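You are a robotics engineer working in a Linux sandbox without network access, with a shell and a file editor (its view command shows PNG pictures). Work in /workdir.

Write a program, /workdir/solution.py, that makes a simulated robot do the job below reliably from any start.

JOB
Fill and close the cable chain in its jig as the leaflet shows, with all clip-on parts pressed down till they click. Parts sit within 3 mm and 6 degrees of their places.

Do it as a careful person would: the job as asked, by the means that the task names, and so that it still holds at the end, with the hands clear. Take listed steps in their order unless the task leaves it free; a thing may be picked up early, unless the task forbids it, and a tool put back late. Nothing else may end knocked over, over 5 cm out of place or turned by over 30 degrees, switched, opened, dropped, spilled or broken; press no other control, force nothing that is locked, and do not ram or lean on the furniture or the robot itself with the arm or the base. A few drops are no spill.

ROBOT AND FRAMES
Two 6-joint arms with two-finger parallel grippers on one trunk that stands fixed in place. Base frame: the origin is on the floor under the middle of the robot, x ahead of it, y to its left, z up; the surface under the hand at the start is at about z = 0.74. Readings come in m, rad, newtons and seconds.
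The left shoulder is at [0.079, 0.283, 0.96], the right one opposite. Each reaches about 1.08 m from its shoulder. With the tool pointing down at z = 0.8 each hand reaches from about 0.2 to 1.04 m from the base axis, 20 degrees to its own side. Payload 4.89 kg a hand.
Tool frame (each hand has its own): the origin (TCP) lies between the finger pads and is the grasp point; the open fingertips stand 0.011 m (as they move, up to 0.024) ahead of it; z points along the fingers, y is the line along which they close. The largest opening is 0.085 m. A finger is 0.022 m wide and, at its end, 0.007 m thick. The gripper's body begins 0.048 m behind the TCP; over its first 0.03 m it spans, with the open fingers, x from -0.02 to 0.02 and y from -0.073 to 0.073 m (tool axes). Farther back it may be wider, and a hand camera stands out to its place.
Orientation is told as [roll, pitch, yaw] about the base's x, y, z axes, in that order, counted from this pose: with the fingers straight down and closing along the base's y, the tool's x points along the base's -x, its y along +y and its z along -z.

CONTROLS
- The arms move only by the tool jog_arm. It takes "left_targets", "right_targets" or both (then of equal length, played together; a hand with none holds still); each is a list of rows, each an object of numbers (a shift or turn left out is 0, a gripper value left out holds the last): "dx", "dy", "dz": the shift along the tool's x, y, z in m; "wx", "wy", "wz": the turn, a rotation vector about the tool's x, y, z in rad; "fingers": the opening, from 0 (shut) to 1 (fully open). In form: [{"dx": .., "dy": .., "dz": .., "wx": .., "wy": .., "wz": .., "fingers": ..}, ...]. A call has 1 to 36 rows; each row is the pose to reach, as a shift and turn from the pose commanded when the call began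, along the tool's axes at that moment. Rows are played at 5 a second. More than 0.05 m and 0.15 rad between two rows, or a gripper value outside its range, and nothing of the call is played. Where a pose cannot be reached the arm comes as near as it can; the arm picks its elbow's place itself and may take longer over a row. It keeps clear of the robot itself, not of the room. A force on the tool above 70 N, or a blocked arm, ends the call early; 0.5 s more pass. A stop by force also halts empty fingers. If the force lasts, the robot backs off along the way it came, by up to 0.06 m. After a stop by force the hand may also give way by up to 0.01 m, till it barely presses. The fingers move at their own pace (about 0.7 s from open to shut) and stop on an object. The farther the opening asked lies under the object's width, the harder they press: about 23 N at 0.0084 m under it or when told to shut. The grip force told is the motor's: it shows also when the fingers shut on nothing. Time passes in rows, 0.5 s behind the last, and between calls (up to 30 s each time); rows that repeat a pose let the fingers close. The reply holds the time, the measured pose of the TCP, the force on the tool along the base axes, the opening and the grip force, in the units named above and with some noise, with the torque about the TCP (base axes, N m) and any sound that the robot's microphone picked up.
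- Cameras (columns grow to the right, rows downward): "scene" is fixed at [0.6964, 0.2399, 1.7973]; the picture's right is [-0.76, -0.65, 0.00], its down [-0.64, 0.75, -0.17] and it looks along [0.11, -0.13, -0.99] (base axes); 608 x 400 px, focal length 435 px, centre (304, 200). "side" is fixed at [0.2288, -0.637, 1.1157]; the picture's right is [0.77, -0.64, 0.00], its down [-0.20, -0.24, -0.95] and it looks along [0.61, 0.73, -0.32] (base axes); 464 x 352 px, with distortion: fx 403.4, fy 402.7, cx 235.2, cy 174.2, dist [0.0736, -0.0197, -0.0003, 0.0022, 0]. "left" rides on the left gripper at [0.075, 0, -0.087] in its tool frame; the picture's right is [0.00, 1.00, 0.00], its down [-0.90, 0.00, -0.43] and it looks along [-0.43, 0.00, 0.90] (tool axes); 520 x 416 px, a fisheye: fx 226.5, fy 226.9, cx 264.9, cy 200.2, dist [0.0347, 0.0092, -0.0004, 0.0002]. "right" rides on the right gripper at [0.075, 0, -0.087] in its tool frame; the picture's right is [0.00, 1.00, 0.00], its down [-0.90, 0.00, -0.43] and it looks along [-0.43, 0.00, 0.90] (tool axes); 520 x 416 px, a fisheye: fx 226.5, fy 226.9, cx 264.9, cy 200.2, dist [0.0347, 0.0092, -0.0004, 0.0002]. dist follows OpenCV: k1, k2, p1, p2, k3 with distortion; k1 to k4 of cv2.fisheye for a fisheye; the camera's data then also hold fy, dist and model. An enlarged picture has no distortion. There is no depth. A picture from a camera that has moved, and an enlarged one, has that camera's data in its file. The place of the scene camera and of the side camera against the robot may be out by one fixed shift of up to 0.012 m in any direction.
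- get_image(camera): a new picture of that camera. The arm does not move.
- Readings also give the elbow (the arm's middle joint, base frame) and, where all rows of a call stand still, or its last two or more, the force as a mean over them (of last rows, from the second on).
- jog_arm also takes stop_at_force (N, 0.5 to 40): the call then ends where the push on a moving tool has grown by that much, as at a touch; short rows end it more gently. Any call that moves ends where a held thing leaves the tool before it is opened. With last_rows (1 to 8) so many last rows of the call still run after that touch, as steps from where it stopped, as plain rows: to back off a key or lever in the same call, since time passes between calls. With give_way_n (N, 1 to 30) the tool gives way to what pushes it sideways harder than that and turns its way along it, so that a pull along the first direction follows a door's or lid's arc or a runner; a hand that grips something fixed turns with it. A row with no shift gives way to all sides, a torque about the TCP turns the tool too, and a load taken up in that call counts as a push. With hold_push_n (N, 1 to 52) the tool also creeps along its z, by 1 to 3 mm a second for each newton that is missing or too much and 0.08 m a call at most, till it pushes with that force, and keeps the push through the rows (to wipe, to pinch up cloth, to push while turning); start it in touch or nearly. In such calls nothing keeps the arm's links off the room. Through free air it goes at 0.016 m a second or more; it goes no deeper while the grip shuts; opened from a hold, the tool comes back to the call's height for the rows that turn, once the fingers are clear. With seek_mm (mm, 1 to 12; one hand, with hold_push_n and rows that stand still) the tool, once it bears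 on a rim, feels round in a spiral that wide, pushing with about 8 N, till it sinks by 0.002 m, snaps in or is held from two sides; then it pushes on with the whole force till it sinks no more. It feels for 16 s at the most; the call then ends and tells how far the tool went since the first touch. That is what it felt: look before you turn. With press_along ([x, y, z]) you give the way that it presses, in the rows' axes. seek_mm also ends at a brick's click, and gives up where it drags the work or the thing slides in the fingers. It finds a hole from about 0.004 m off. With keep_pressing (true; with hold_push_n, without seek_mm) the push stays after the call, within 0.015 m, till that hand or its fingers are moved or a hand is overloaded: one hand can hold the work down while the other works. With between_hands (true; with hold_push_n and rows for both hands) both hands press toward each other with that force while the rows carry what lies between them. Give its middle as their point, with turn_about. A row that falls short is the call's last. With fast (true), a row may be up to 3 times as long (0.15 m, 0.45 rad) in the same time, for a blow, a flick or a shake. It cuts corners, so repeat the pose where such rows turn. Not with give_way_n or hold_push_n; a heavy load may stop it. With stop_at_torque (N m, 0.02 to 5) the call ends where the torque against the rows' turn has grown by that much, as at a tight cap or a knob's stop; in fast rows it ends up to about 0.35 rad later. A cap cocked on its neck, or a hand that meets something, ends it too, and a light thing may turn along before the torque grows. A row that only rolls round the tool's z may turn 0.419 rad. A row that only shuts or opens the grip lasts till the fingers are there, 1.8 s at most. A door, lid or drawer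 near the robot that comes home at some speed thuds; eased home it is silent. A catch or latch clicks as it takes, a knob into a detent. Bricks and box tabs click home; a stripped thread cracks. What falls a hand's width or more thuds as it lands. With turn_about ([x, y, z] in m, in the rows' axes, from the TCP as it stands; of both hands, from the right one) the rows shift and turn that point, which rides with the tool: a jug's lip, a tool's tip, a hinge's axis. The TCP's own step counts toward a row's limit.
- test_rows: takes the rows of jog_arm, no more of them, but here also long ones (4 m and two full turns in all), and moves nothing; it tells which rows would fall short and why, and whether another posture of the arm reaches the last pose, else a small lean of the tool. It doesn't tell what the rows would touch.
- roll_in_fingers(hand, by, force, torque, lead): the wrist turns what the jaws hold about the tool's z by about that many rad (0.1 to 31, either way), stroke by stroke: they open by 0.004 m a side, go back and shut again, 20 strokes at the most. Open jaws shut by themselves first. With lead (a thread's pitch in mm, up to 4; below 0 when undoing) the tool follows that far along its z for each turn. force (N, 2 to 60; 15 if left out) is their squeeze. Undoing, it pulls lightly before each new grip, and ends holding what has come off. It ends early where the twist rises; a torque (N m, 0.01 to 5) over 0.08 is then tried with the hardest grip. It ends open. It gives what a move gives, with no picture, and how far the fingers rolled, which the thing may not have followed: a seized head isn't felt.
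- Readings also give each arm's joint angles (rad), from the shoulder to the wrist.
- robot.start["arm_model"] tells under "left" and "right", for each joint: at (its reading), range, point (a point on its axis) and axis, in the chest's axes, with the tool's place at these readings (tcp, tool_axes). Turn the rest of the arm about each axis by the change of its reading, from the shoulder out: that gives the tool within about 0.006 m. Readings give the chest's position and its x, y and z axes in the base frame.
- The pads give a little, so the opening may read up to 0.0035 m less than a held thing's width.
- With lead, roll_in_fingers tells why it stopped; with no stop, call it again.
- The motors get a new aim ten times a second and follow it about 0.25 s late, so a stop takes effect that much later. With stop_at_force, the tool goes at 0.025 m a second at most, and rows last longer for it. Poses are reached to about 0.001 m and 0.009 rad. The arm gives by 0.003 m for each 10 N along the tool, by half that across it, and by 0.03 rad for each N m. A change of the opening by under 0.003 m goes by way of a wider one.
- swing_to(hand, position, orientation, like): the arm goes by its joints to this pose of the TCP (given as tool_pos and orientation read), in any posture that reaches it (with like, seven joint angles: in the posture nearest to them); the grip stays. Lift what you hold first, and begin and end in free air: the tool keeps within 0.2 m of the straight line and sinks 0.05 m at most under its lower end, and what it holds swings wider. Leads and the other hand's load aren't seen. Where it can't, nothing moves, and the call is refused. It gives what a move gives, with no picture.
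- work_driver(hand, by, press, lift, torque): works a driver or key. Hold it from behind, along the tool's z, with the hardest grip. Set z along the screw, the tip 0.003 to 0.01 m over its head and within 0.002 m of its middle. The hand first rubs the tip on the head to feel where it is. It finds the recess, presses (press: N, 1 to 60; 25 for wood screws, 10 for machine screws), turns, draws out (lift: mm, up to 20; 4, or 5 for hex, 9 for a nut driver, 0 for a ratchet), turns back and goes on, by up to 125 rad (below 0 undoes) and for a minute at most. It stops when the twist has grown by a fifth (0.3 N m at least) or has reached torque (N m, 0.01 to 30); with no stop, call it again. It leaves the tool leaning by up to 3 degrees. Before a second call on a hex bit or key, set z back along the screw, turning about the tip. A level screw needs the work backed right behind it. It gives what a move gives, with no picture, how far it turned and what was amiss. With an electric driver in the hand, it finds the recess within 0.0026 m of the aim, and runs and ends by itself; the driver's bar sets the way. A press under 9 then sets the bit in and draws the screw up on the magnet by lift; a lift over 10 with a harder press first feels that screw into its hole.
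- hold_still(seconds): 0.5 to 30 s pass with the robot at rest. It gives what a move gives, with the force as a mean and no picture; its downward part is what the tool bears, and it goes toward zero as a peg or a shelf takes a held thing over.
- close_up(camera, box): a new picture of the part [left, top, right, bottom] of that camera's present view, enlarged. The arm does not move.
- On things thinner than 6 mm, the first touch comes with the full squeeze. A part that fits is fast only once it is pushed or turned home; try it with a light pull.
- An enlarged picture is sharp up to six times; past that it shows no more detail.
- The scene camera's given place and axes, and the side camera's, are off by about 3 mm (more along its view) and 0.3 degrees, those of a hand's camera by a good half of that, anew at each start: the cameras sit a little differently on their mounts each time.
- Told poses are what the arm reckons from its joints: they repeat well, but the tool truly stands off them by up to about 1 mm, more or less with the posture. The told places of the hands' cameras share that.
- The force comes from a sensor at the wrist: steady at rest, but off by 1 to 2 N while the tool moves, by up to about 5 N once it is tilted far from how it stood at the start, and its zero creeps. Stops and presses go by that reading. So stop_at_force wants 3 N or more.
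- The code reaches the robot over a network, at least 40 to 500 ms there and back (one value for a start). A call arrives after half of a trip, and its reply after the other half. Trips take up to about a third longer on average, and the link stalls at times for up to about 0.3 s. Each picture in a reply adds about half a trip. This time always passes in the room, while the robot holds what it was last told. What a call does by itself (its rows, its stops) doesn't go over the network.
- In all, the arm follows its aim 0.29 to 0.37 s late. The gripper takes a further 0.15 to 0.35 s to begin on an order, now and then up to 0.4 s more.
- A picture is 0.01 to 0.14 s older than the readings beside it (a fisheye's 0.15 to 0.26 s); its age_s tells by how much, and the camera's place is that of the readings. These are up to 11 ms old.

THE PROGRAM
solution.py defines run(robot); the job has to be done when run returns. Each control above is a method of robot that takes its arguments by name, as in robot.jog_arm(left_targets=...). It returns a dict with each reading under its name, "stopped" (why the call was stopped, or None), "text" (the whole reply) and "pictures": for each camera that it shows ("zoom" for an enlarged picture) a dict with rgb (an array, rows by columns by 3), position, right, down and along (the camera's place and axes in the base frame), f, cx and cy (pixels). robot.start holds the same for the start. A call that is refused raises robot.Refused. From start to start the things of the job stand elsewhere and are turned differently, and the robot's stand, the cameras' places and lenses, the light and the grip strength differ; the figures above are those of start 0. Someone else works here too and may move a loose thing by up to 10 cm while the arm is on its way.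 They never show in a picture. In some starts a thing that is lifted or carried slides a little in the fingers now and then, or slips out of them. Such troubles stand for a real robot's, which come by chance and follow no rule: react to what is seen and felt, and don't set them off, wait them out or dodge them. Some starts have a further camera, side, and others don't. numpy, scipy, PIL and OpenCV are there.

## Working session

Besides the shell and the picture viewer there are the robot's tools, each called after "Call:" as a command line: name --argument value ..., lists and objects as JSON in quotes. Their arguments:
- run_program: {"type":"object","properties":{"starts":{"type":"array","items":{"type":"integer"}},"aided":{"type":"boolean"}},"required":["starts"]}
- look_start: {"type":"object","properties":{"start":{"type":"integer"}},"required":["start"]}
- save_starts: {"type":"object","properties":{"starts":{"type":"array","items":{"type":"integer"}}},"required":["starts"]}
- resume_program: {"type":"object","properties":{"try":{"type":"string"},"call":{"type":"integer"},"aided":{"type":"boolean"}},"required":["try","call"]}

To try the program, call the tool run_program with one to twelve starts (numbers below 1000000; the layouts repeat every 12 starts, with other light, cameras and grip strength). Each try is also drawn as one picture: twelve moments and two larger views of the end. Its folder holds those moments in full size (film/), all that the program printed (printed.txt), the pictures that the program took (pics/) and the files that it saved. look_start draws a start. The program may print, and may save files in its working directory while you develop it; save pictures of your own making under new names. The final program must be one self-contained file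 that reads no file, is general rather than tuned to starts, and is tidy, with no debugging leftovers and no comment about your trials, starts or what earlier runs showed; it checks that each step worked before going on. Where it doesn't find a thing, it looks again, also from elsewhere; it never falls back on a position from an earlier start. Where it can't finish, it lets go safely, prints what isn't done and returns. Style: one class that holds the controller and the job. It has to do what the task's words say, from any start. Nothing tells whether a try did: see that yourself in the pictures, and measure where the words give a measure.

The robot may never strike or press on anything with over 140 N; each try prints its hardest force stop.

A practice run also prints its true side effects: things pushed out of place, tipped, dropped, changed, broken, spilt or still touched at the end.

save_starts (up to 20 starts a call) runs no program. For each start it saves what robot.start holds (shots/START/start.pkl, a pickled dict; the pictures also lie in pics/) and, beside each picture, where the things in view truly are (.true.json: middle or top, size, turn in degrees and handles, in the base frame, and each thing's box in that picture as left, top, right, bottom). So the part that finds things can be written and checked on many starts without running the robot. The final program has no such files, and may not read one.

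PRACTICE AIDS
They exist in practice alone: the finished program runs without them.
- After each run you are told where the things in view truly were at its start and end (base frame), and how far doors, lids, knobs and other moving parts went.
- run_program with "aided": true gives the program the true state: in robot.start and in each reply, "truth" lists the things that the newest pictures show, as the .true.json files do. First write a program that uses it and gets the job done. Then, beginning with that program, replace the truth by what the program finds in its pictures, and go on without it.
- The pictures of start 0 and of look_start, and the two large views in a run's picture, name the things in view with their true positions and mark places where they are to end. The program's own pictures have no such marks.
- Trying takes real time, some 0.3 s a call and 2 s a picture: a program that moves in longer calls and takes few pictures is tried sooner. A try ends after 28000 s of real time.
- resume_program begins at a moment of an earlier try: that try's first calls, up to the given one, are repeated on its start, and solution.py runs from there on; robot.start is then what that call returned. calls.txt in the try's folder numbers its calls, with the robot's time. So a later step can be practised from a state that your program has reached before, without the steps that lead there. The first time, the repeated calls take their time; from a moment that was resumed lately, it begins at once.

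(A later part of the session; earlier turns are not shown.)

```bash
cd /workdir && cat src/c_vision.py
```

```text
# ---------------------------------------------------------------- seeing


def camera_pose(picture):
    frame = pose(1000 * np.asarray(picture["position"]))
    frame[:3, :3] = Rotation.from_matrix(np.c_[picture["right"], picture["down"], picture["along"]]).as_matrix()
    return frame


def make_view(camera, picture, frame, hands):
    """A distortion-free picture with its camera's pose, and the hands that may stand in its way."""
    rgb = cv2.GaussianBlur(picture["rgb"].astype(np.float32), (0, 0), 0.8)
    pixels = rgb[::4, ::4].reshape(-1, 3)
    paleness = pixels.min(1)
    low, high = np.percentile(paleness, (60, 90))
    white = pixels[(paleness >= low) & (paleness <= high)].mean(0)
    return Record(camera=camera, rgb=rgb, white=white, pose=frame, eye=frame[:3, 3], f=picture["f"], hands=hands,
                  tints={}, centre=np.array([picture["cx"], picture["cy"]]) - 0.5, size=np.array(rgb.shape[1::-1]))


def project(view, points):
    local = (points - view.eye) @ view.pose[:3, :3]
    return view.f * local[..., :2] / np.maximum(local[..., 2:], 1) + view.centre


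def on_level(view, pixels, z):
    """Where the pixels' lines of sight meet the level z."""
    rays = np.c_[(pixels - view.centre) / view.f, np.ones(len(pixels))] @ view.pose[:3, :3].T
    return view.eye + rays * (z - view.eye[2]) / np.minimum(rays[:, 2:], -0.01)


def in_frame(view, pixels, border=3):
    return ((pixels > border) & (pixels < view.size - 1 - border)).all(-1)


def pixels_per_mm(view, point):
    return view.f / max((point - view.eye) @ view.pose[:3, 2], 20)


def sample(image, pixels):
    return cv2.remap(image, pixels.astype(np.float32), None, cv2.INTER_LINEAR, borderMode=cv2.BORDER_REPLICATE)


def tint(view, kind):
    """For each pixel, how well (0 to 1) its colour suits that kind of thing."""
    if kind not in view.tints:
        red, green, blue = np.moveaxis(view.rgb / view.white, 2, 0)
        light = (red + green + blue) / 3
        red, green, blue = (channel / (light + 0.15) for channel in (red, green, blue))
        plain = ramp(np.ptp([red, green, blue], axis=0), 0.36, 0.22)
        if kind == "blue bracket":
            suits = ramp(blue - red, 0.1, 0.25)
        elif kind == "marker":
            suits = ramp(green - blue, 0.2, 0.4) * ramp(abs(red - green), 0.5, 0.35)
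        elif kind == "orange cable":
            suits = ramp(red - green, 0.15, 0.35)
        elif kind == "green cable":
            suits = ramp(green - red, 0.08, 0.25) * ramp(green - blue, 0, 0.1)
        elif kind in ("grey cable", "separator"):
            suits = ramp(light, 0.95, 0.78) * ramp(light, 0.1, 0.2) * plain
        elif kind in ("chain", "crossbar", "black bracket", "pads"):
            suits = ramp(light, 0.88, 0.62) * plain
        else:
            suits = ramp(light, 0.25, 0.45) * plain
        view.tints[kind] = suits.astype(np.float32)
    return view.tints[kind]


def cover(view, items):
    """The pixels that the things cover."""
    mask = np.zeros(view.rgb.shape[:2], np.uint8)
    for item in items:
        for solid in item.shape.solids:
            corners = apply(item.pose, solid)
            if ((corners - view.eye) @ view.pose[:3, 2]).min() > 5:
                outline = cv2.convexHull(np.round(project(view, corners) * 4).astype(np.int32))
                cv2.fillConvexPoly(mask, outline, 1, shift=2)
    return mask > 0


def seen_edges(view, item, blockers=None):
    """A thing's edge points that the picture can show; without blockers, a few of all that face the camera."""
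    shape = item.shape
    facing = (shape.normals * (apply(inv(item.pose), view.eye) - shape.points)).sum(2) > 0
    outline = (facing[0] != facing[1]) & shape.outer
    index = np.flatnonzero(outline | (shape.sharp & facing.any(0)))
    index = index if blockers is not None else index[::len(index) // 130 + 1]
    points = apply(item.pose, shape.points[index])
    if blockers is None:
        keep = in_sight(points, view.eye, [item])
    else:
        keep = in_frame(view, project(view, points))
        keep[keep] = in_sight(points[keep], view.eye, [item, *blockers, *view.hands])
    index, points = index[keep], points[keep]
    pixels = project(view, points)
    along = project(view, points + shape.tangents[index] @ item.pose[:3, :3].T) - pixels
    stretch = np.minimum(length(along) / pixels_per_mm(view, middle(item)), 1)
    return Record(points=points, pixels=pixels, across=unit(along[:, ::-1] * (1, -1)), outline=outline[index],
                  weight=stretch * np.where(outline[index], 1, 0.35))


def steps_across(view, edges, reach):
    """Along a short line across each edge point: where (in pixels) the colour steps, and how clearly (0 to 1)."""
    offsets = span(reach + 2, 0.7)
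    line = edges.pixels[:, None] + offsets[:, None] * edges.across[:, None]
    aside = 1.5 * (edges.across[:, ::-1] * (1, -1))[:, None]
    colours = sum(sample(view.rgb, line + k * aside) for k in (-1, 0, 1)) / 3
    slope = length(colours[:, 2:] - colours[:, :-2]) / 2.4
    before, here, after = slope[:, :-2], slope[:, 1:-1], slope[:, 2:]
    peak = (here > before) & (here >= after)
    shift = np.where(peak, 0.35 * (after - before) / np.maximum(2 * here - before - after, 1e-6), 0)
    nearby = cv2.dilate(here, np.ones((1, 13), np.uint8))
    return offsets[2:-2] + shift, peak * here ** 2 / (here ** 2 + 2.0 ** 2 + (0.3 * nearby) ** 2)


def fit(item, views, blockers, reach, slack, axes=np.eye(3)):
    """Move a thing's model onto the edges in the pictures, from up to `reach` off, and return its pose.

    `slack` tells how far it may be expected to shift along and turn about each of the axes.
    """
    frame, total, stiffness = item.pose, np.zeros(6), 1 / np.square(slack)
    for stage in (reach, reach / 2, reach / 4, 0):
        pivot = apply(frame, item.shape.middle)
        found = []
        for view in views:
            edges = seen_edges(view, thing(item.shape, frame), blockers)
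            if len(edges.points):
                scale = pixels_per_mm(view, edges.points.mean(0))
                moves = [*axes.T, *(np.cross(axis, edges.points - pivot) for axis in axes.T)]
                slopes = np.stack([((project(view, edges.points + 1e-3 * move) - edges.pixels) * edges.across).sum(1)
                                   for move in moves], 1) * 1e3
                width = max(stage * scale, 2.0)
                trust = edges.weight / (0.6 * scale + 1.0) ** 2
                found.append((slopes, width, trust, *steps_across(view, edges, 1.3 * width)))
        change = np.zeros(6)
        for focus in (0.7, 0.7, 0.6, 0.5, 0.4, 0.4):
            matrix, pull = np.diag(stiffness), -stiffness * total
            for slopes, width, trust, offsets, clearness in found:
                share = clearness * np.exp(-0.5 * ((offsets - (slopes @ change)[:, None]) / (focus * width)) ** 2)
                amount = share.sum(1) + 1e-9
                weighted = slopes.T * (trust * amount / (amount + 0.3))
                matrix = matrix + weighted @ slopes
                pull = pull + weighted @ ((share * offsets).sum(1) / amount)
            change = np.linalg.solve(matrix, pull)
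        total += change
        frame = pose(axes @ change[:3]) @ turned_about(pivot, axes @ change[3:]) @ frame
    return frame


def reconcile(sightings, chain):
    """The small moves of the cameras and of the chain that explain where things were seen, by name.

    A sighting is a view, a thing, and that thing as this view alone shows it.
    """
    slacks = {"chain": (20, 20, 0.5, 0.001, 0.001, 0.1), "scene": np.repeat((9, 0.005), 3),
              **dict.fromkeys(HANDS, np.repeat((2, 0.003), 3))}

    def moves(values):
        return {name: pose(*np.split(row * slack, 2)) for (name, slack), row in zip(slacks.items(), values.reshape(-1, 6))}

    def errors(values):
        moved, found = moves(values), [values]
        for view, item, seen in sightings:
            marks = item.shape.points[evenly(item.shape.outer, 25)]
            frame = inv(view.pose @ moved[view.camera]) @ item.pose @ (moved["chain"] if item is chain else pose())
            found.append(170 * (unit(apply(frame, marks)) - unit(apply(inv(view.pose) @ seen.pose, marks))).ravel())
        return np.concatenate(found)

    return moves(least_squares(errors, np.zeros(6 * len(slacks))).x)


def judge(kind, item, views, blockers):
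    """How well a pose agrees with the pictures: `quality` from 0 to 1, `merit` to rank rivals.

    The edges must fit in every view; the colour, which a sheen can hide, in one.
    """
    qualities, colour, merit = [], 0.0, 0.0
    for view in views:
        edges = seen_edges(view, item, blockers)
        if edges.weight.sum() * item.shape.spacing < 12:
            continue
        scale = pixels_per_mm(view, middle(item))
        tolerance = max(1.1, 0.5 * scale)
        offsets, clearness = steps_across(view, edges, 3 * tolerance)
        hit = ramp((clearness * np.exp(-0.5 * (offsets / tolerance) ** 2)).max(1), 0.1, 0.7)
        suits = tint(view, kind)[cover(view, [item]) & ~cover(view, view.hands)]
        weight = edges.weight * np.where(edges.outline, 1, 0.3)
        qualities.append(hit @ weight / weight.sum())
        colour = max(colour, ramp(suits.mean() if len(suits) else 1, 0, 0.6))
        merit += (hit - np.where(edges.outline, 0.55, 0.4)) @ edges.weight * item.shape.spacing
        merit += 0.15 * (suits - 0.7).sum() / scale ** 2
    return Record(shape=item.shape, pose=item.pose, quality=colour * min(qualities, default=0.0), merit=merit)


def evidence(view, kind, known, shrink):
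    """Small maps of what the known things leave unexplained: edges in eight directions, and last the colour."""
    def small(image):
        return cv2.resize(image.astype(np.float32), None, fx=shrink, fy=shrink, interpolation=cv2.INTER_AREA)

    rgb = small(view.rgb)
    dx, dy = (cv2.Sobel(rgb, cv2.CV_32F, a, 1 - a) / 8 for a in (1, 0))
    power = (dx ** 2 + dy ** 2).mean(2)
    strength = power / (power + 3.0 ** 2 + 0.3 * cv2.dilate(power, np.ones((3, 3), np.uint8)))
    explained = np.zeros((8, *power.shape), np.uint8)
    for item in known:
        edges = seen_edges(view, item, known)
        columns, rows = np.minimum((edges.pixels + 0.5) * shrink, np.array(power.shape[::-1]) - 1).astype(int).T
        for offset in (-1, 0, 1):
            explained[(direction_bins(edges) + offset) % 8, rows, columns] = 1
    hidden = small(cover(view, view.hands)) > 0
    maps = []
    for k in range(8):
        share = ((np.cos(k * PI / 8) * dx + np.sin(k * PI / 8) * dy) ** 2).mean(2) / (power + 1e-6)
        response = (1.3 * strength * share ** 4).astype(np.float32)
        response[cv2.dilate(explained[k], np.ones((3, 3), np.uint8)) > 0] *= 0.3
        response = 0.4 * response + 0.6 * cv2.dilate(response, np.ones((3, 3), np.uint8))
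        maps.append(np.where(hidden, 0.2, response))
    suits = tint(view, kind)
    alike = [item for item in known if (mask := cover(view, [item])).any() and suits[mask].mean() > 0.5]
    maps.append(np.where(hidden, 0.3, small(np.where(cover(view, alike), 0.5 * suits, suits))))
    return np.array(maps, np.float32)


def direction_bins(edges):
    return np.round(np.arctan2(edges.across[:, 1], edges.across[:, 0]) * 8 / PI).astype(int) % 8


def grain(shape):
    """The step in which a shape is searched for."""
    return np.clip(shape.radius / 40, 0.8, 2.5)


def prepare(views, kind, shape, near, known):
    """Each view with its evidence maps, at about one pixel for each step of the search."""
    shrinks = [min(1.0, 1 / (grain(shape) * pixels_per_mm(view, near))) for view in views]
    return [(view, shrink, evidence(view, kind, known, shrink)) for view, shrink in zip(views, shrinks)]


def evenly(weights, count):
    """Indices spread evenly by weight."""
    return np.searchsorted(np.cumsum(weights), (np.arange(count) + 0.5) / count * weights.sum())


def inner_points(shape, count=16):
    points = np.random.default_rng(0).uniform(shape.low, shape.high, (600, 3))
    return points[depth_outside(shape, points) < -0.8][:count]


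def search(shape, prepared, spots, stances):
    """Try each stance (a pose about the origin) at each spot. Returns (score, pose) for each stance's best spot."""
    near, inner = spots.mean(0), inner_points(shape)
    layers = []
    for view, shrink, maps in prepared:
        margin = int(2.5 * shape.radius * pixels_per_mm(view, near) * shrink) + 2
        cells = np.clip((project(view, spots) + 0.5) * shrink, 0, np.array(maps.shape[:0:-1]) - 1).astype(int)
        first, size = cells.min(0), np.ptp(cells, axis=0) + 1
        padded = np.pad(maps, ((0, 0), (margin, margin), (margin, margin)), constant_values=0.2)
        layers.append((view, shrink, padded, margin, first, size, (cells - first) @ (1, size[0])))
    results = []
    for stance in stances:
        item, score = thing(shape, pose(near) @ stance), 0
        for view, shrink, padded, margin, first, (columns, rows), cells in layers:
            edges = seen_edges(view, item)
            chosen = evenly(edges.weight, 64)
            pixels = np.vstack([edges.pixels[chosen], project(view, apply(item.pose, inner))])
            offsets = np.clip(np.round((pixels - project(view, near)) * shrink), -margin, margin).astype(int)
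            total = np.zeros((rows, columns), np.float32)
            for k, (u, v) in zip([*direction_bins(edges)[chosen], *[8] * len(inner)], offsets + first + margin):
                total += padded[k, v:v + rows, u:u + columns]
            score = score + total.ravel()[cells] / (len(pixels) * len(layers))
        best = score.argmax()
        results.append((score[best], pose(spots[best]) @ stance))
    return sorted(results, key=lambda result: -result[0])


def sides(kind):
    """The turns that lay a thing on each of its sides, the usual one first."""
    turns = [0 * X, PI * X, (1.65 if kind == "separator" else PI / 2) * X, PI / 2 * Y, -PI / 2 * X, -PI / 2 * Y]
    return turns[:1 if kind not in PRESS_POINTS else 6 if kind in ONE_WAY else 4]


def levelled(kind, item):
    """A thing's pose, turned about its middle onto the nearest of its sides."""
    ups = np.array([item.pose[:3, :3] @ (turned(side)[2, :3] * (way, way, 1)) for side in sides(kind) for way in (1, -1)])
    if kind in CABLE_RADIUS:
        ups = unit(Z - item.pose[2, 0] * item.pose[:3, :1].T)
    return turned_about(middle(item), turn_between(ups[ups[:, 2].argmax()], Z)) @ item.pose


def resting(shape, frame):
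    """The frame's turn, with the shape's middle over the origin and its lowest point level with it."""
    frame = turned(turn_of(frame)) @ pose(-shape.middle)
    return raised(frame, -lowest(thing(shape, frame)))


def stances(kind, tumbled, coarseness=1):
    """For each side that the thing may lie on, its poses about the origin at every heading."""
    shape = SHAPES[kind]
    for number, side in enumerate(sides(kind)[:None if tumbled else 1]):
        circle = PI if number < 2 and kind not in ONE_WAY else 2 * PI
        yield [turned(yaw * Z) @ resting(shape, turned(side))
               for yaw in np.arange(0, circle, 3 * coarseness * grain(shape) / shape.radius)]


def distinct(shape, results, count):
    """The best results whose poses clearly differ."""
    corners, chosen = box(*zip(shape.low, shape.high)), []
    for score, frame in results:
        if len(chosen) < count and all(length(apply(frame, corners) - apply(other, corners)).mean() > 10
                                       for _, other in chosen):
            chosen.append((score, frame))
    return chosen


def refit(item, views, known, reach, slack, axes=np.eye(3), frame=None):
    """Fit a thing from its pose, or from another one, and judge the result."""
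    start = thing(item.shape, item.pose if frame is None else frame)
    return judge(item.kind, thing(item.shape, fit(start, views, known, reach, slack, axes)), views, known)


def best_of(rivals):
    return max(rivals, key=lambda rival: rival.merit)


def explore(item, prepared, shifts, turns):
    """The pose that the evidence suggests most among those shifts of a thing, each with those turns."""
    pivot = middle(item)
    return search(item.shape, prepared, pivot + shifts, [turned(turn) @ pose(-pivot) @ item.pose for turn in turns])[0][1]


def support(item, known):
    """By how much a thing floats; below zero it sinks into the table or other things."""
    return min(lowest(item) - TABLE, gap(item, known, 10))


def settled(item, known):
    """A thing's pose, with a small error of height taken out so that it rests on what lies below."""
    heights = span(2.5, 0.25)
    free = [support(thing(item.shape, raised(item.pose, height)), known) > -0.1 for height in heights]
    return raised(item.pose, heights[np.argmax(free)]) if free[-1] and not free[0] else item.pose


FLAT = (8, 8, 0.02, 0.0001, 0.0001, 0.1)
LEVEL = (4, 4, 4, 0.0001, 0.0001, 0.1)
FREE = (4, 4, 4, 0.08, 0.08, 0.1)


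def match(item, views, known, centre, reach, tumbled):
    """The pose within reach of the centre that agrees best with the views. Two views also tell height and lean."""
    shape, step = item.shape, grain(item.shape)
    in_depth = len(views) > 1 and item.kind not in FIXTURES
    spots = grid(centre[0] + span(reach, step), centre[1] + span(reach, step),
                 TABLE + np.arange(0, 56, 2.0) if in_depth else [TABLE + USUAL_HEIGHT.get(item.kind, 0)])
    twins = [middle(other) for other in known if other.kind == item.kind]
    prepared = prepare(views, item.kind, shape, centre, known)

    def rival(frame, slack=FREE):
        found = refit(item, views, known, 3 * step, slack if in_depth else FLAT, frame=frame)
        doubt = max(0.0, abs(support(found, known)) - 1.5) if in_depth else 0
        doubt += 10 * any(length(middle(found) - twin) < 5 for twin in twins)
        found.merit, found.quality = found.merit - 0.4 * shape.radius * doubt, found.quality - 0.05 * doubt
        return found

    rough = [result for side in stances(item.kind, tumbled)
             for result in distinct(shape, search(shape, prepared, spots, side), 3)]
    rough.sort(key=lambda result: -result[0])
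    frames = [frame for score, frame in rough[:10] if score > 0.7 * rough[0][0]]
    rivals = [rival(frame) for frame in frames + [item.pose] * (item.pose is not None)]
    if in_depth and best_of(rivals).quality < 0.8:
        leans = min(0.14, 8 / shape.radius) * grid(span(4, 1), span(4, 1), [0])
        shifts = grid(span(6 * step, step), span(6 * step, step), span(9, 1.5))
        rivals += [rival(explore(thing(shape, frame), prepared, shifts, leans)) for frame in frames]
    best = best_of(rivals)
    if in_depth:
        level = rival(levelled(item.kind, best), LEVEL)
        best = level if level.merit > 0.93 * best.merit else best
        best.pose = settled(best, known)
    return best


def match_cable(item, views, known):
    """Find a cable near its noted pose from two views of each end: first the line it lies on, then where it ends."""
    piece = make_shape([rod(0, (-35, 35), CABLE_RADIUS[item.kind])], 2.0)
    piece, marks = some_edges(piece, abs(piece.tangents[:, 0]) > 0.9), []
    caps = some_edges(item.shape, abs(item.shape.tangents[:, 0]) < 0.1)
    for x, pair in ((-145, views[:2]), (145, views[2:])):
        near = Record(kind=item.kind, shape=piece, pose=item.pose @ pose(x * X))
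        prepared, aside = prepare(pair, item.kind, piece, middle(near), known), np.cross(Z, item.pose[:3, 0])
        frames = [explore(near, prepared, grid(span(30, 0.8), [0], heights) @ np.array([aside, Y, Z]),
                          np.outer(span(0.16, 0.02), Z))
                  for heights in np.split(TABLE - middle(near)[2] + np.arange(4, 64), 6)]
        marks.append(middle(best_of(refit(near, pair, known, 3, FREE, frame=pose(shift * aside) @ frame)
                                    for frame in frames for shift in (-5, 0, 5))))
    between = pose(np.mean(marks, axis=0), turn_between(X, unit(marks[1] - marks[0])))
    lines = [refit(item, views, known, 4, FREE, frame=frame).pose for frame in (between, item.pose)]
    found = best_of(refit(item, views, known, 4, FREE, frame=frame @ pose(x * X)) for frame in lines for x in span(40, 5))
    found.quality *= np.median([judge(item.kind, thing(caps, found.pose), [view], known).quality for view in views]) > 0.5
    return found


def likely_spots(item, view, known, spots, tumbled):
    """The places among the spots where a wide view most suggests the thing, best first."""
    spots = spots[in_frame(view, project(view, spots))] + USUAL_HEIGHT.get(item.kind, 0) * Z
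    if len(spots) == 0:
        return []
    prepared = prepare([view], item.kind, item.shape, spots.mean(0), known)
    poses = sum(stances(item.kind, tumbled, 2.5 / grain(item.shape)), [])
    tiles = (spots[:, :2] // (40 + 2 * max(item.shape.radius, 45))) @ (1000, 1)
    results = [search(item.shape, prepared, spots[tiles == tile], poses)[0] for tile in np.unique(tiles)]
    results.sort(key=lambda result: -result[0])
    return [apply(frame, item.shape.middle) for _, frame in distinct(item.shape, results, 4)]
```

```bash
cd /workdir && cat src/b_models.py src/d_arm.py
```

```text
# ---------------------------------------------------------------- the things of the job
# As a part sits in the chain, its x runs along the chain, its y across it and its z up from its underside.

TABLE = 740.0
PLATE = 8.0
CABLE_RADIUS = {"orange cable": 7.0, "green cable": 5.0, "grey cable": 6.0}
CABLE_HALF = 186.0


def rod(axis, ends, radius, at=(0, 0), sides=24):
    angles = np.arange(sides) * 2 * PI / sides
    return prism(axis, ends, np.array(at) + radius * np.c_[np.cos(angles), np.sin(angles)])


def chain_solids():
    bar = prism(1, (-37, 37), both_halves([(7, 0), (7, 3), (6, 4)]))
    ribs = mirrored(1, [prism(0, (-6, 6), [(4.5, 4), (5.3, 4), (6.6, 8), (5.9, 8)])])
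    arc = np.linspace(-PI / 2, PI / 2, 9)
    tongue = prism(1, (37, 41), [(125, 0), (125, 36), *zip(133 + 18 * np.cos(arc), 18 + 18 * np.sin(arc))])
    crests = [np.vstack([box((a, b), (37, 45.5), (36, 39)), box((a + 1.4, b - 1.4), (38, 44.5), (42,))])
              for a, b in ((10.4, 39.6), (60.4, 89.6), (110.4, 125))]
    side = [box((-125, 125), (37, 45.5), (0, 36)), *mirrored(0, [tongue, *crests])]
    side += [rib + (x, 13, 0) for x in (-100, 0, 100) for rib in ribs]
    return [bar + x * X for x in span(100, 50)] + mirrored(1, side)


def plate_solids():
    stops = [box((107.5, 117.5), (21, 35), (0, 3)), box((85, 110), (46, 54), (0, 8))]
    return [box((-204.5, 204.5), (-59.5, 59.5), (-PLATE, 0)), *mirrored(0, mirrored(1, stops))]


def tray_solids():
    socket = [box((-7, 7), (-9, 9), (-2.4, 3.6)), *mirrored(1, [box((-7, 7), (4.8, 7.3), (3.6, 6.6))])]
    cheeks = mirrored(0, mirrored(1, [box((3.3, 5.8), (21.5, 33.5), (0, 13))]))
    holders = [apply(spot, solid) for kind, spot in TRAY_SPOTS for solid in (cheeks if kind == "comb" else socket)]
    return [box((-141, 141), (-62, 62), (0, PLATE)), box((16, 24), (20, 44), (PLATE, 19)), *holders]


def cable_rack_solids():
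    post = [box((85, 97), (-46, 46), (6, 16))]
    for y, radius in zip((-32, 0, 32), CABLE_RADIUS.values()):
        post += [cheek + y * Y for cheek in mirrored(1, [box((85, 97), (radius + 0.8, radius + 3.8), (16, 24))])]
    return [box((-104, 104), (-48, 48), (0, 6)), *mirrored(0, post)]


def bracket_solids():
    rib = [box((2.9, 5.4), (37, 41.5), (4, 26)), prism(1, (37, 41.5), [(2.9, 26), (5.4, 26), (6.6, 30), (4.8, 30)])]
    side = [box((-28, 0), (41.5, 45.5), (1.5, 36.5)), box((0, 28), (41.5, 45.5), (0, 36.5)),
            rod(2, (4, 4.15), 4.2, (21.5, 28)), *(solid + 7 * X for solid in mirrored(0, rib))]
    return [box((0, 28), (-41.5, 41.5), (0, 4)), *mirrored(1, side)]


def separator_solids():
    return [prism(1, (-1.6, 1.6), both_halves([(10, 7.6), (10, 32), (8.5, 35)])),
            prism(0, (-11, 11), both_halves([(4, 3.6), (4, 5.6), (2.7, 7.6)])),
            *mirrored(0, [prism(1, (-4, 4), [(7.3, 3.6), (7.3, 2.6), (9, 0), (11, 0), (11, 3.6)])])]


def comb_solids():
    teeth = [prism(0, (-2.5, 2.5), both_halves([(4.85, 2.5), (4.85, 32), (2.8, 36)])) + 13 * Y,
             prism(0, (-2.5, 2.5), [(34.2, 2.5), (34.2, 32), (36.2, 36), (41, 36), (41, 2.5)])]
    return [box((-2.5, 2.5), (-41, 41), (0, 2.5)), *mirrored(1, teeth)]


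def crossbar_solids():
    end = [prism(0, (-8, 8), [(33.7, 7), (36.7, 7), (36.7, 2.5), (35.2, 0), (33.7, 0)]),
           box((-5, 5), (38.3, 41.5), (12, 12.15))]
    return [np.vstack([box((-9.9, 9.9), (-45.5, 45.5), (7, 11)), box((-9.1, 9.1), (-44.7, 44.7), (12,))]),
            *mirrored(1, end)]


TRAY_SPOTS = [("separator", pose((x, y, 10.4), PI / 2 * Z)) for x in (-28.5, -68.5, -108.5) for y in (-32, 32)]
TRAY_SPOTS += [("comb", pose((90, y, PLATE), PI / 2 * Z)) for y in (-45, -1)]

SHAPES = {
    "chain": make_shape(chain_solids(), 2.0),
    "plate": make_shape(plate_solids(), 3.0),
    "leaflet": make_shape([prism(0, (-245, 245), [(230, -PLATE), (430, -PLATE), (430, 260)])], 8.0),
    "tray": make_shape(tray_solids(), 2.0),
    "bar rack": make_shape([box((-127, 127), (-57.5, 57.5), (0, PLATE)),
                            *mirrored(1, [box((-123, 123), (18.5, 26.5), (PLATE, 19))])], 2.0),
    "cable rack": make_shape(cable_rack_solids(), 2.0),
    "separator": make_shape(separator_solids()),
    "black bracket": make_shape(bracket_solids()),
    "blue bracket": make_shape(bracket_solids()),
    "comb": make_shape(comb_solids()),
    "crossbar": make_shape(crossbar_solids()),
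    "marker": make_shape([box((-11, 11), (-7.7, 7.7), (10, 19)), *mirrored(1, [box((-11, 11), (4.6, 7.7), (0, 10))])]),
    **{kind: make_shape([rod(0, (-CABLE_HALF, CABLE_HALF), radius)], 4.0) for kind, radius in CABLE_RADIUS.items()},
}

FIXTURES = ("chain", "plate", "leaflet", "tray", "bar rack", "cable rack")
ONE_WAY = ("tray", "black bracket", "blue bracket")  # all else looks the same after half a turn
USUAL_HEIGHT = {"chain": PLATE, **dict.fromkeys(CABLE_RADIUS, 16.0)}
SEARCH_ORDER = ("chain", *CABLE_RADIUS, "cable rack", "blue bracket", "marker", "tray", "black bracket", "crossbar",
                "bar rack", "comb", "separator")

# The leaflet's steps in their order: each part with its seat in the chain's frame (x toward the moving end,
# y away from the robot, z up from the jig's plate).
STEPS = [
    [("separator", pose((x, y, 0.4))) for x in (-100, 0, 100) for y in (13, -13)],
    [("black bracket", pose((-153.5, 0, 0), PI * Z)), ("blue bracket", pose((153.5, 0, 0)))],
    [("comb", pose((x, 0, 4))) for x in (-160.5, 160.5)],
    [(kind, pose((0, y, 6.5 + CABLE_RADIUS[kind]))) for kind, y in zip(CABLE_RADIUS, (26, 0, -26))],
    [("crossbar", pose((x, 0, 29))) for x in span(100, 50)],
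    [("marker", pose((-25, -41.25, 32)))],
]
SEAT_OF = dict(sum(STEPS, []))

# Where the pads can bear on a part: the axis along which they close, the middle between them and their distance.
BRACKET_FACES = [(1, -43.5, 4.0), (1, 43.5, 4.0), (2, 2, 4.0)]
GRIP_FACES = {
    "separator": [(1, 0, 3.2), (0, 0, 20.0), (0, 0, 22.0)],
    "black bracket": BRACKET_FACES,
    "blue bracket": BRACKET_FACES,
    "comb": [(0, 0, 5.0), (1, 0, 35.7), (1, -13, 9.7), (1, 13, 9.7)],
    "crossbar": [(0, 0, 19.8), (2, 9.5, 5.0)],
    "marker": [(1, 0, 15.4), (0, 0, 22.0)],
    **{kind: [(1, 0, 2 * radius)] for kind, radius in CABLE_RADIUS.items()},
}

# Where a fingertip presses each clip-on part home.
PRESS_POINTS = {"separator": (0, 0, 35), "black bracket": (12, 0, 4), "blue bracket": (12, 0, 4), "comb": (0, 13, 36),
                "crossbar": (0, 0, 12), "marker": (0, 0, 19)}

# ---------------------------------------------------------------- the hand

HANDS = ("left", "right")
OTHER = {"left": "right", "right": "left"}
SIDE = {"left": 1, "right": -1}
FULL_OPENING = 85.0
FINGERS_DOWN = turned(PI * Y)
CAMERA = pose((75, 0, -87), -0.444 * Y) @ turned(PI / 2 * Z)


def tip_lead(opening):
    """How far the fingertips stand ahead of the TCP: they swing on an arc."""
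    return np.sqrt(57.5 ** 2 - (opening / 2 - 5.7) ** 2) - 33.3


def pad_solids(opening):
    tip, arc = tip_lead(opening), np.linspace(0, PI / 2, 4)
    outline = both_halves([(11, tip - 37.5), *zip(7 + 4 * np.cos(arc), tip - 4 + 4 * np.sin(arc))])
    return mirrored(1, [prism(1, (opening / 2, opening / 2 + 6.6), outline)])


@lru_cache(None)
def hand_shape(opening, with_camera=True):
    """The room that the gripper takes up."""
    tip, y = tip_lead(opening), opening / 2
    knuckle = box((-14, 14), (y + 1, y + 30), (tip - 45,))
    finger = [box((-11, 11), (y, y + 8), (tip - 37.5, tip)),
              np.vstack([box((-7.5, 7.5), (y + 6, y + 10.8), (tip - 5.5,)), box((-14, 14), (y + 1,), (tip - 38,)), knuckle]),
              np.vstack([knuckle, box((-20, 20), (6, 64 + y / 4), (-60 - (42.5 - y) / 4, -82))])]
    body = [box((-20, 20), (-42, 42), (-102, -48)), box((-38, 38), (-38, 38), (-200, -97)),
            box((-57, -30), (-20, 20), (-120, -82))]
    camera = [prism(1, (-15, 15), [(62, -93), (90, -81), (102, -105), (38, -128)])]
    return make_shape(mirrored(1, finger) + body + camera * with_camera, 2.5)


# ---------------------------------------------------------------- the arms

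WRIST_TO_TCP, WRIST_LINK, WRIST_OFFSET, ARM_LENGTH = 242.0, 100.0, 134.0, 817.0


def posture(shoulder, tools):
    """How the arm stands for each tool pose: its wrist's roll, and its strain, which is infinite out of reach."""
    side, pointing = np.sign(shoulder[1]), tools[..., :3, 2]
    wrist = tools[..., :3, 3] - WRIST_TO_TCP * pointing
    out = wrist - shoulder
    heading = np.arctan2(out[..., 1], out[..., 0])
    heading = heading + side * np.arcsin(WRIST_OFFSET / np.maximum(length(out[..., :2]), WRIST_OFFSET))
    lateral = np.stack([-np.sin(heading), np.cos(heading), 0 * heading], -1)
    normal = np.cross(pointing, lateral)
    hinge = unit(normal)
    knuckle = wrist - WRIST_LINK * hinge + side * WRIST_OFFSET * lateral
    spare = ARM_LENGTH - length(knuckle - shoulder)
    roll = np.arctan2((hinge * tools[..., :3, 1]).sum(-1), -(hinge * tools[..., :3, 0]).sum(-1))
    possible = ((spare > 8) & (spare < 520) & (abs(roll) < 2.9) & (length(normal) > 0.4)
                & (np.cross(hinge, lateral)[..., 2] > -0.2) & (hinge[..., 2] > -0.85)
                & (np.minimum(wrist[..., 2], knuckle[..., 2]) > TABLE + 125))
    steepness = tools[..., 2, :3] @ unit(CAMERA[:3, 3])
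    strain = ramp(spare, 40, 0) ** 2 + 0.04 * roll ** 2 + 4 * (1 + pointing[..., 2]) + ramp(steepness, 0.65, 0.1)
    return Record(roll=roll, wrist=wrist, strain=np.where(possible, strain, np.inf))


def viewpoint(point, distance, lean, yaw=0.0):
    """The tool pose whose camera sees the point past the fingertips."""
    return pose(point, lean) @ turned(yaw * Z) @ FINGERS_DOWN @ pose(-distance * Z, 0.1 * Y) @ pose(-CAMERA[:3, 3])


def line(start, end, step=45.0):
    """Poses from start to end, close enough to be rows."""
    shift, turn = end[:3, 3] - start[:3, 3], turn_of(inv(start) @ end)
    count = int(max(length(shift) / step, length(turn) / 0.12)) + 1
    return [pose(share * shift) @ start @ turned(share * turn) for share in np.arange(1, count + 1) / count]


def sweep(shoulder, start, end, outline, ceiling):
    """Rows from above start to above end that unwind the wrist and keep the outline's points over the ceiling."""
    ends = posture(shoulder, np.array([start, end]))
    first, last = (np.r_[turn_between(-Z, frame[:3, 2]), wrist[:2], frame[2, 3], roll]
                   for frame, wrist, roll in zip((start, end), ends.wrist, ends.roll))
    path, effort = [], [0.0]
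    for values in np.linspace(first, last, 300):
        frame = pose(values[3:6], values[:3]) @ FINGERS_DOWN
        frame[:2, 3] += WRIST_TO_TCP * frame[:2, 2]
        frame = frame @ turned((values[6] - posture(shoulder, frame).roll) * Z)
        path.append(raised(frame, max(0, ceiling - apply(frame, outline)[:, 2].min())))
    for a, b in zip(path, path[1:]):
        effort.append(effort[-1] + max(length(b[:3, 3] - a[:3, 3]) / 38, length(turn_of(inv(a) @ b)) / 0.11))
    marks = np.linspace(0, effort[-1], int(effort[-1]) + 2)[:-1]
    return [path[index] for index in np.searchsorted(effort, marks)] + path[-1:]


# ---------------------------------------------------------------- ways to grip


def variants(kind, frame):
    """The poses in which a part looks the same as in this one."""
    frames = [frame]
    if kind in CABLE_RADIUS:
        frames = [frame @ turned((np.arctan2(-frame[2, 1], frame[2, 2]) + roll) * X) for roll in span(1.0, 0.08)]
    return frames if kind in ONE_WAY else frames + [frame @ turned(PI * Z) for frame in frames]


def same_way(item, frame):
    """Of the poses that look like this one, that which points the way the thing does."""
    return max(variants(item.kind, frame), key=lambda variant: variant[:3, 0] @ item.pose[:3, 0])


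def contact_patch(shape, axis, mid, width):
    """Points, one for each square millimetre, midway between the faces that the pads bear on."""
    ranges = [centre + span(size / 2, 1.0) for centre, size in zip(shape.middle + 0.01, shape.high - shape.low)]
    ranges[axis] = [mid]
    points, across = grid(*ranges), (width / 2 - 0.2) * np.eye(3)[axis]
    return points[(depth_outside(shape, points + across) < 0) & (depth_outside(shape, points - across) < 0)]


def collect(shape, found, give):
    """Grips as columns: the tool's pose in the part's frame, the width and depth held, and how poor the hold is.

    `give` tells by how much the fingers may close beyond that width.
    """
    poses, widths, depths, costs = (np.array(column) for column in zip(*found))

    @lru_cache(None)
    def fits_round(index, play):
        return all(gap(thing(hand_shape(widths[index] + wider), poses[index]), [thing(shape, pose())], 2) > room
                   for wider, room in ((1, 0.1), (play, 1.5)))

    return Record(poses=poses, widths=widths, depths=depths, costs=costs - costs.min(), give=give, fits_round=fits_round)


@lru_cache(None)
def grips(kind):
    """All the ways to hold a part with the pads flat on its faces."""
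    shape, found = SHAPES[kind], []
    for axis, mid, width in GRIP_FACES[kind]:
        patch, closing = contact_patch(shape, axis, mid, width), np.eye(3)[axis]
        for angle in span(0.8, PI / 12) if kind in CABLE_RADIUS else np.arange(24) * PI / 12:
            ahead = apply(turned(angle * closing), X if axis == 2 else -Z)
            axes = np.c_[np.cross(closing, ahead), closing, ahead]
            xs, _, zs = (patch @ axes).T
            for x in (xs.min() + xs.max()) / 2 + span(np.ptp(xs) / 2 + 2, max(4, np.ptp(xs) / 24)):
                under = abs(xs - x) < 10.5
                for depth in (2.5, 4, 6, 8, 10.5, 13, 16, 20) if under.any() else ():
                    tip = zs[under].min() + depth
                    touched = patch[under & (zs < tip - 1.4)]
                    if len(touched) >= 6:
                        frame = pose(axes @ (x, mid, tip - tip_lead(width)))
                        frame[:3, :3] = axes
                        lever = length((touched.mean(0) - PRESS_POINTS.get(kind, 0))[:2])
                        cost = 40 / len(touched) + 0.02 * lever + 0.015 * depth + ramp(depth, 6, 0)
                        found += [(frame @ turned(roll * Z), width, depth, cost) for roll in (0, PI)]
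    return collect(shape, found, 3)


def rough_grips(part):
    """Ways to pinch a part askew as it lies, good enough to bring it out of a tight or distant place."""
    found = []
    for yaw, pitch, roll in product(np.arange(24) * PI / 12, span(0.8, 0.26), span(0.25, 0.25)):
        frame = inv(part.pose) @ pose(middle(part), yaw * Z) @ FINGERS_DOWN @ turned((roll, pitch, 0))
        points = apply(inv(frame), part.shape.points)
        for x in span(min(np.ptp(points[:, 0]) / 2 - 3, 36), max(4, part.shape.radius / 5)):
            _, ys, zs = points[abs(points[:, 0] - x) < 12].T
            top = max(zs[ys < ys.min() + 2].min(), zs[ys > ys.max() - 2].min())
            width = np.ceil(np.ptp(ys))
            for depth in (2.5, 4, 7) if width < 55 else ():
                cost = 0.06 * width + 0.06 * abs(x) + 5 * abs(roll) + 3 * ramp(depth, 7, 0)
                found.append((frame @ pose((x, ys.min() + width / 2, top + depth - tip_lead(width))), width, depth, cost))
    return collect(part.shape, found, 8) if found else grips(part.kind)


def site(shoulders, kind, holds, frames, obstacles, plays, misses=()):
    """What it takes to hold a part in one of these poses. Tool poses like those that missed it count as dearer.

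    `bounds` has the least cost for each hand and grip; `way` works one out, with the room the fingers need.
    """
    frames = np.array([variant for frame in frames for variant in variants(kind, frame)])
    tools = frames[:, None] @ holds.poses
    height = tools[..., 2, 3] - TABLE
    for width in set(holds.widths):
        chosen = holds.widths == width
        height[:, chosen] += (tools[:, chosen, 2, :3] @ hand_shape(width + plays[0]).corners.T).min(2)
    risk = np.where(height > 0.3, ramp(height, 4, 0) ** 2, np.inf)
    for miss in misses:
        risk += 2 * ramp(length((tools - miss)[..., :3, 3]) + 40 * length((tools - miss)[..., :3, 2]), 25, 5)
    strains = {hand: posture(shoulders[hand], tools).strain + risk for hand in HANDS}

    @lru_cache(None)
    def way(hand, index):
        best, width, costs = Record(cost=np.inf), holds.widths[index], strains[hand][:, index]
        for variant in np.argsort(costs)[:6]:
            if costs[variant] >= best.cost or not holds.fits_round(index, plays[0]):
                break
            tool = tools[variant, index]
            shut = gap(thing(hand_shape(width), tool), obstacles, 4)
            for play in plays if shut > 0.5 else ():
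                cost = costs[variant] + 0.08 * (plays[0] - play)
                if cost < best.cost and holds.fits_round(index, play):
                    room = gap(thing(hand_shape(width + play), tool), obstacles, shut)
                    cost += 1.5 * ramp(room, 4, 0) ** 2
                    if room > 0.5 and cost < best.cost:
                        best = Record(cost=cost, hand=hand, tool=tool, pose=frames[variant], grip=holds.poses[index],
                                      width=width, opening=width + play, depth=holds.depths[index], give=holds.give,
                                      hold=holds.costs[index])
        return best

    return Record(bounds={hand: strains[hand].min(0) for hand in HANDS}, way=way, holds=holds)


def plan_carry(here, there):
    """The best grip that both takes a part up here and puts it down there, or None."""
    bounds = np.array([here.holds.costs + here.bounds[hand] + 1.5 * there.bounds[hand] for hand in HANDS])
    best, patience = Record(cost=np.inf), 200
    for side, index in zip(*np.unravel_index(np.argsort(bounds, axis=None), bounds.shape)):
        if bounds[side, index] >= best.cost or patience == 0:
            break
        put = there.way(HANDS[side], index)
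        take = here.way(HANDS[side], index) if put.cost < np.inf else put
        cost = here.holds.costs[index] + take.cost + 1.5 * put.cost
        if cost < best.cost:
            best = Record(cost=cost, take=take, put=put, meeting=None)
        patience -= best.cost < np.inf
    return best if best.cost < np.inf else None


def some_ways(place, hand, count=120):
    """A varied choice of the ways in which the hand can hold the part there."""
    bounds = place.bounds[hand] + place.holds.costs
    order = np.argsort(bounds + np.random.default_rng(0).uniform(0, 3, len(bounds)))[:np.isfinite(bounds).sum()]
    return list(islice((way for way in map(partial(place.way, hand), order) if way.cost < np.inf), count))


def plan_handover(shoulders, spot, ceiling, here, there):
    """The best pair of grips, and a pose over the spot in which the part passes from one to the other, or None."""
    meetings = np.array([pose((*spot[:2], ceiling + height), turn) for height in (30, 70, 110)
                         for turn in Rotation.random(700, random_state=0).as_rotvec()])
    pairs = [(take, put) for hand in HANDS for take, put in product(some_ways(here, hand), some_ways(there, OTHER[hand]))]

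    def guess(pair):
        tips, cosine = [apply(way.grip, 15 * Z) for way in pair], pair[0].grip[:3, 2] @ pair[1].grip[:3, 2]
        crowding = ramp(length(tips[0] - tips[1]), 45, 10) + ramp(cosine, 0, 0.7) + 3 * ramp(cosine, -0.45, -0.7)
        return sum(way.cost + way.hold for way in pair) + 4 * crowding

    best = Record(cost=np.inf)
    for take, put in sorted(pairs, key=guess)[:400]:
        giver, taker = ([thing(hand_shape(way.width + play), way.grip @ pose(-back * Z))
                         for play, back in ((0, 0), (8, 0), (8, 15), (8, 35))] for way in (take, put))
        room = min(gap(giver[0], taker, 12), gap(taker[0], giver, 12))
        if room > 2.5:
            strain, apart = 0, 0
            for way in (take, put):
                tools = meetings @ way.grip
                arm = posture(shoulders[way.hand], tools)
                low = (tools[:, 2, :3] @ hand_shape(way.opening).corners.T).min(1) + tools[:, 2, 3]
                strain = strain + np.where(low > ceiling, arm.strain, np.inf)
                apart = apart + SIDE[way.hand] * arm.wrist[:, 1]
            strain = np.where(apart > 260, 0.3 * strain + (meetings[:, 2, 3] - ceiling - apart) / 400, np.inf)
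            cost = take.cost + take.hold + put.cost + put.hold + 3 * ramp(room, 12, 0) ** 2 + strain.min()
            if cost < best.cost:
                best = Record(cost=cost, take=take, put=put, meeting=meetings[strain.argmin()])
    return best if best.cost < np.inf else None
```

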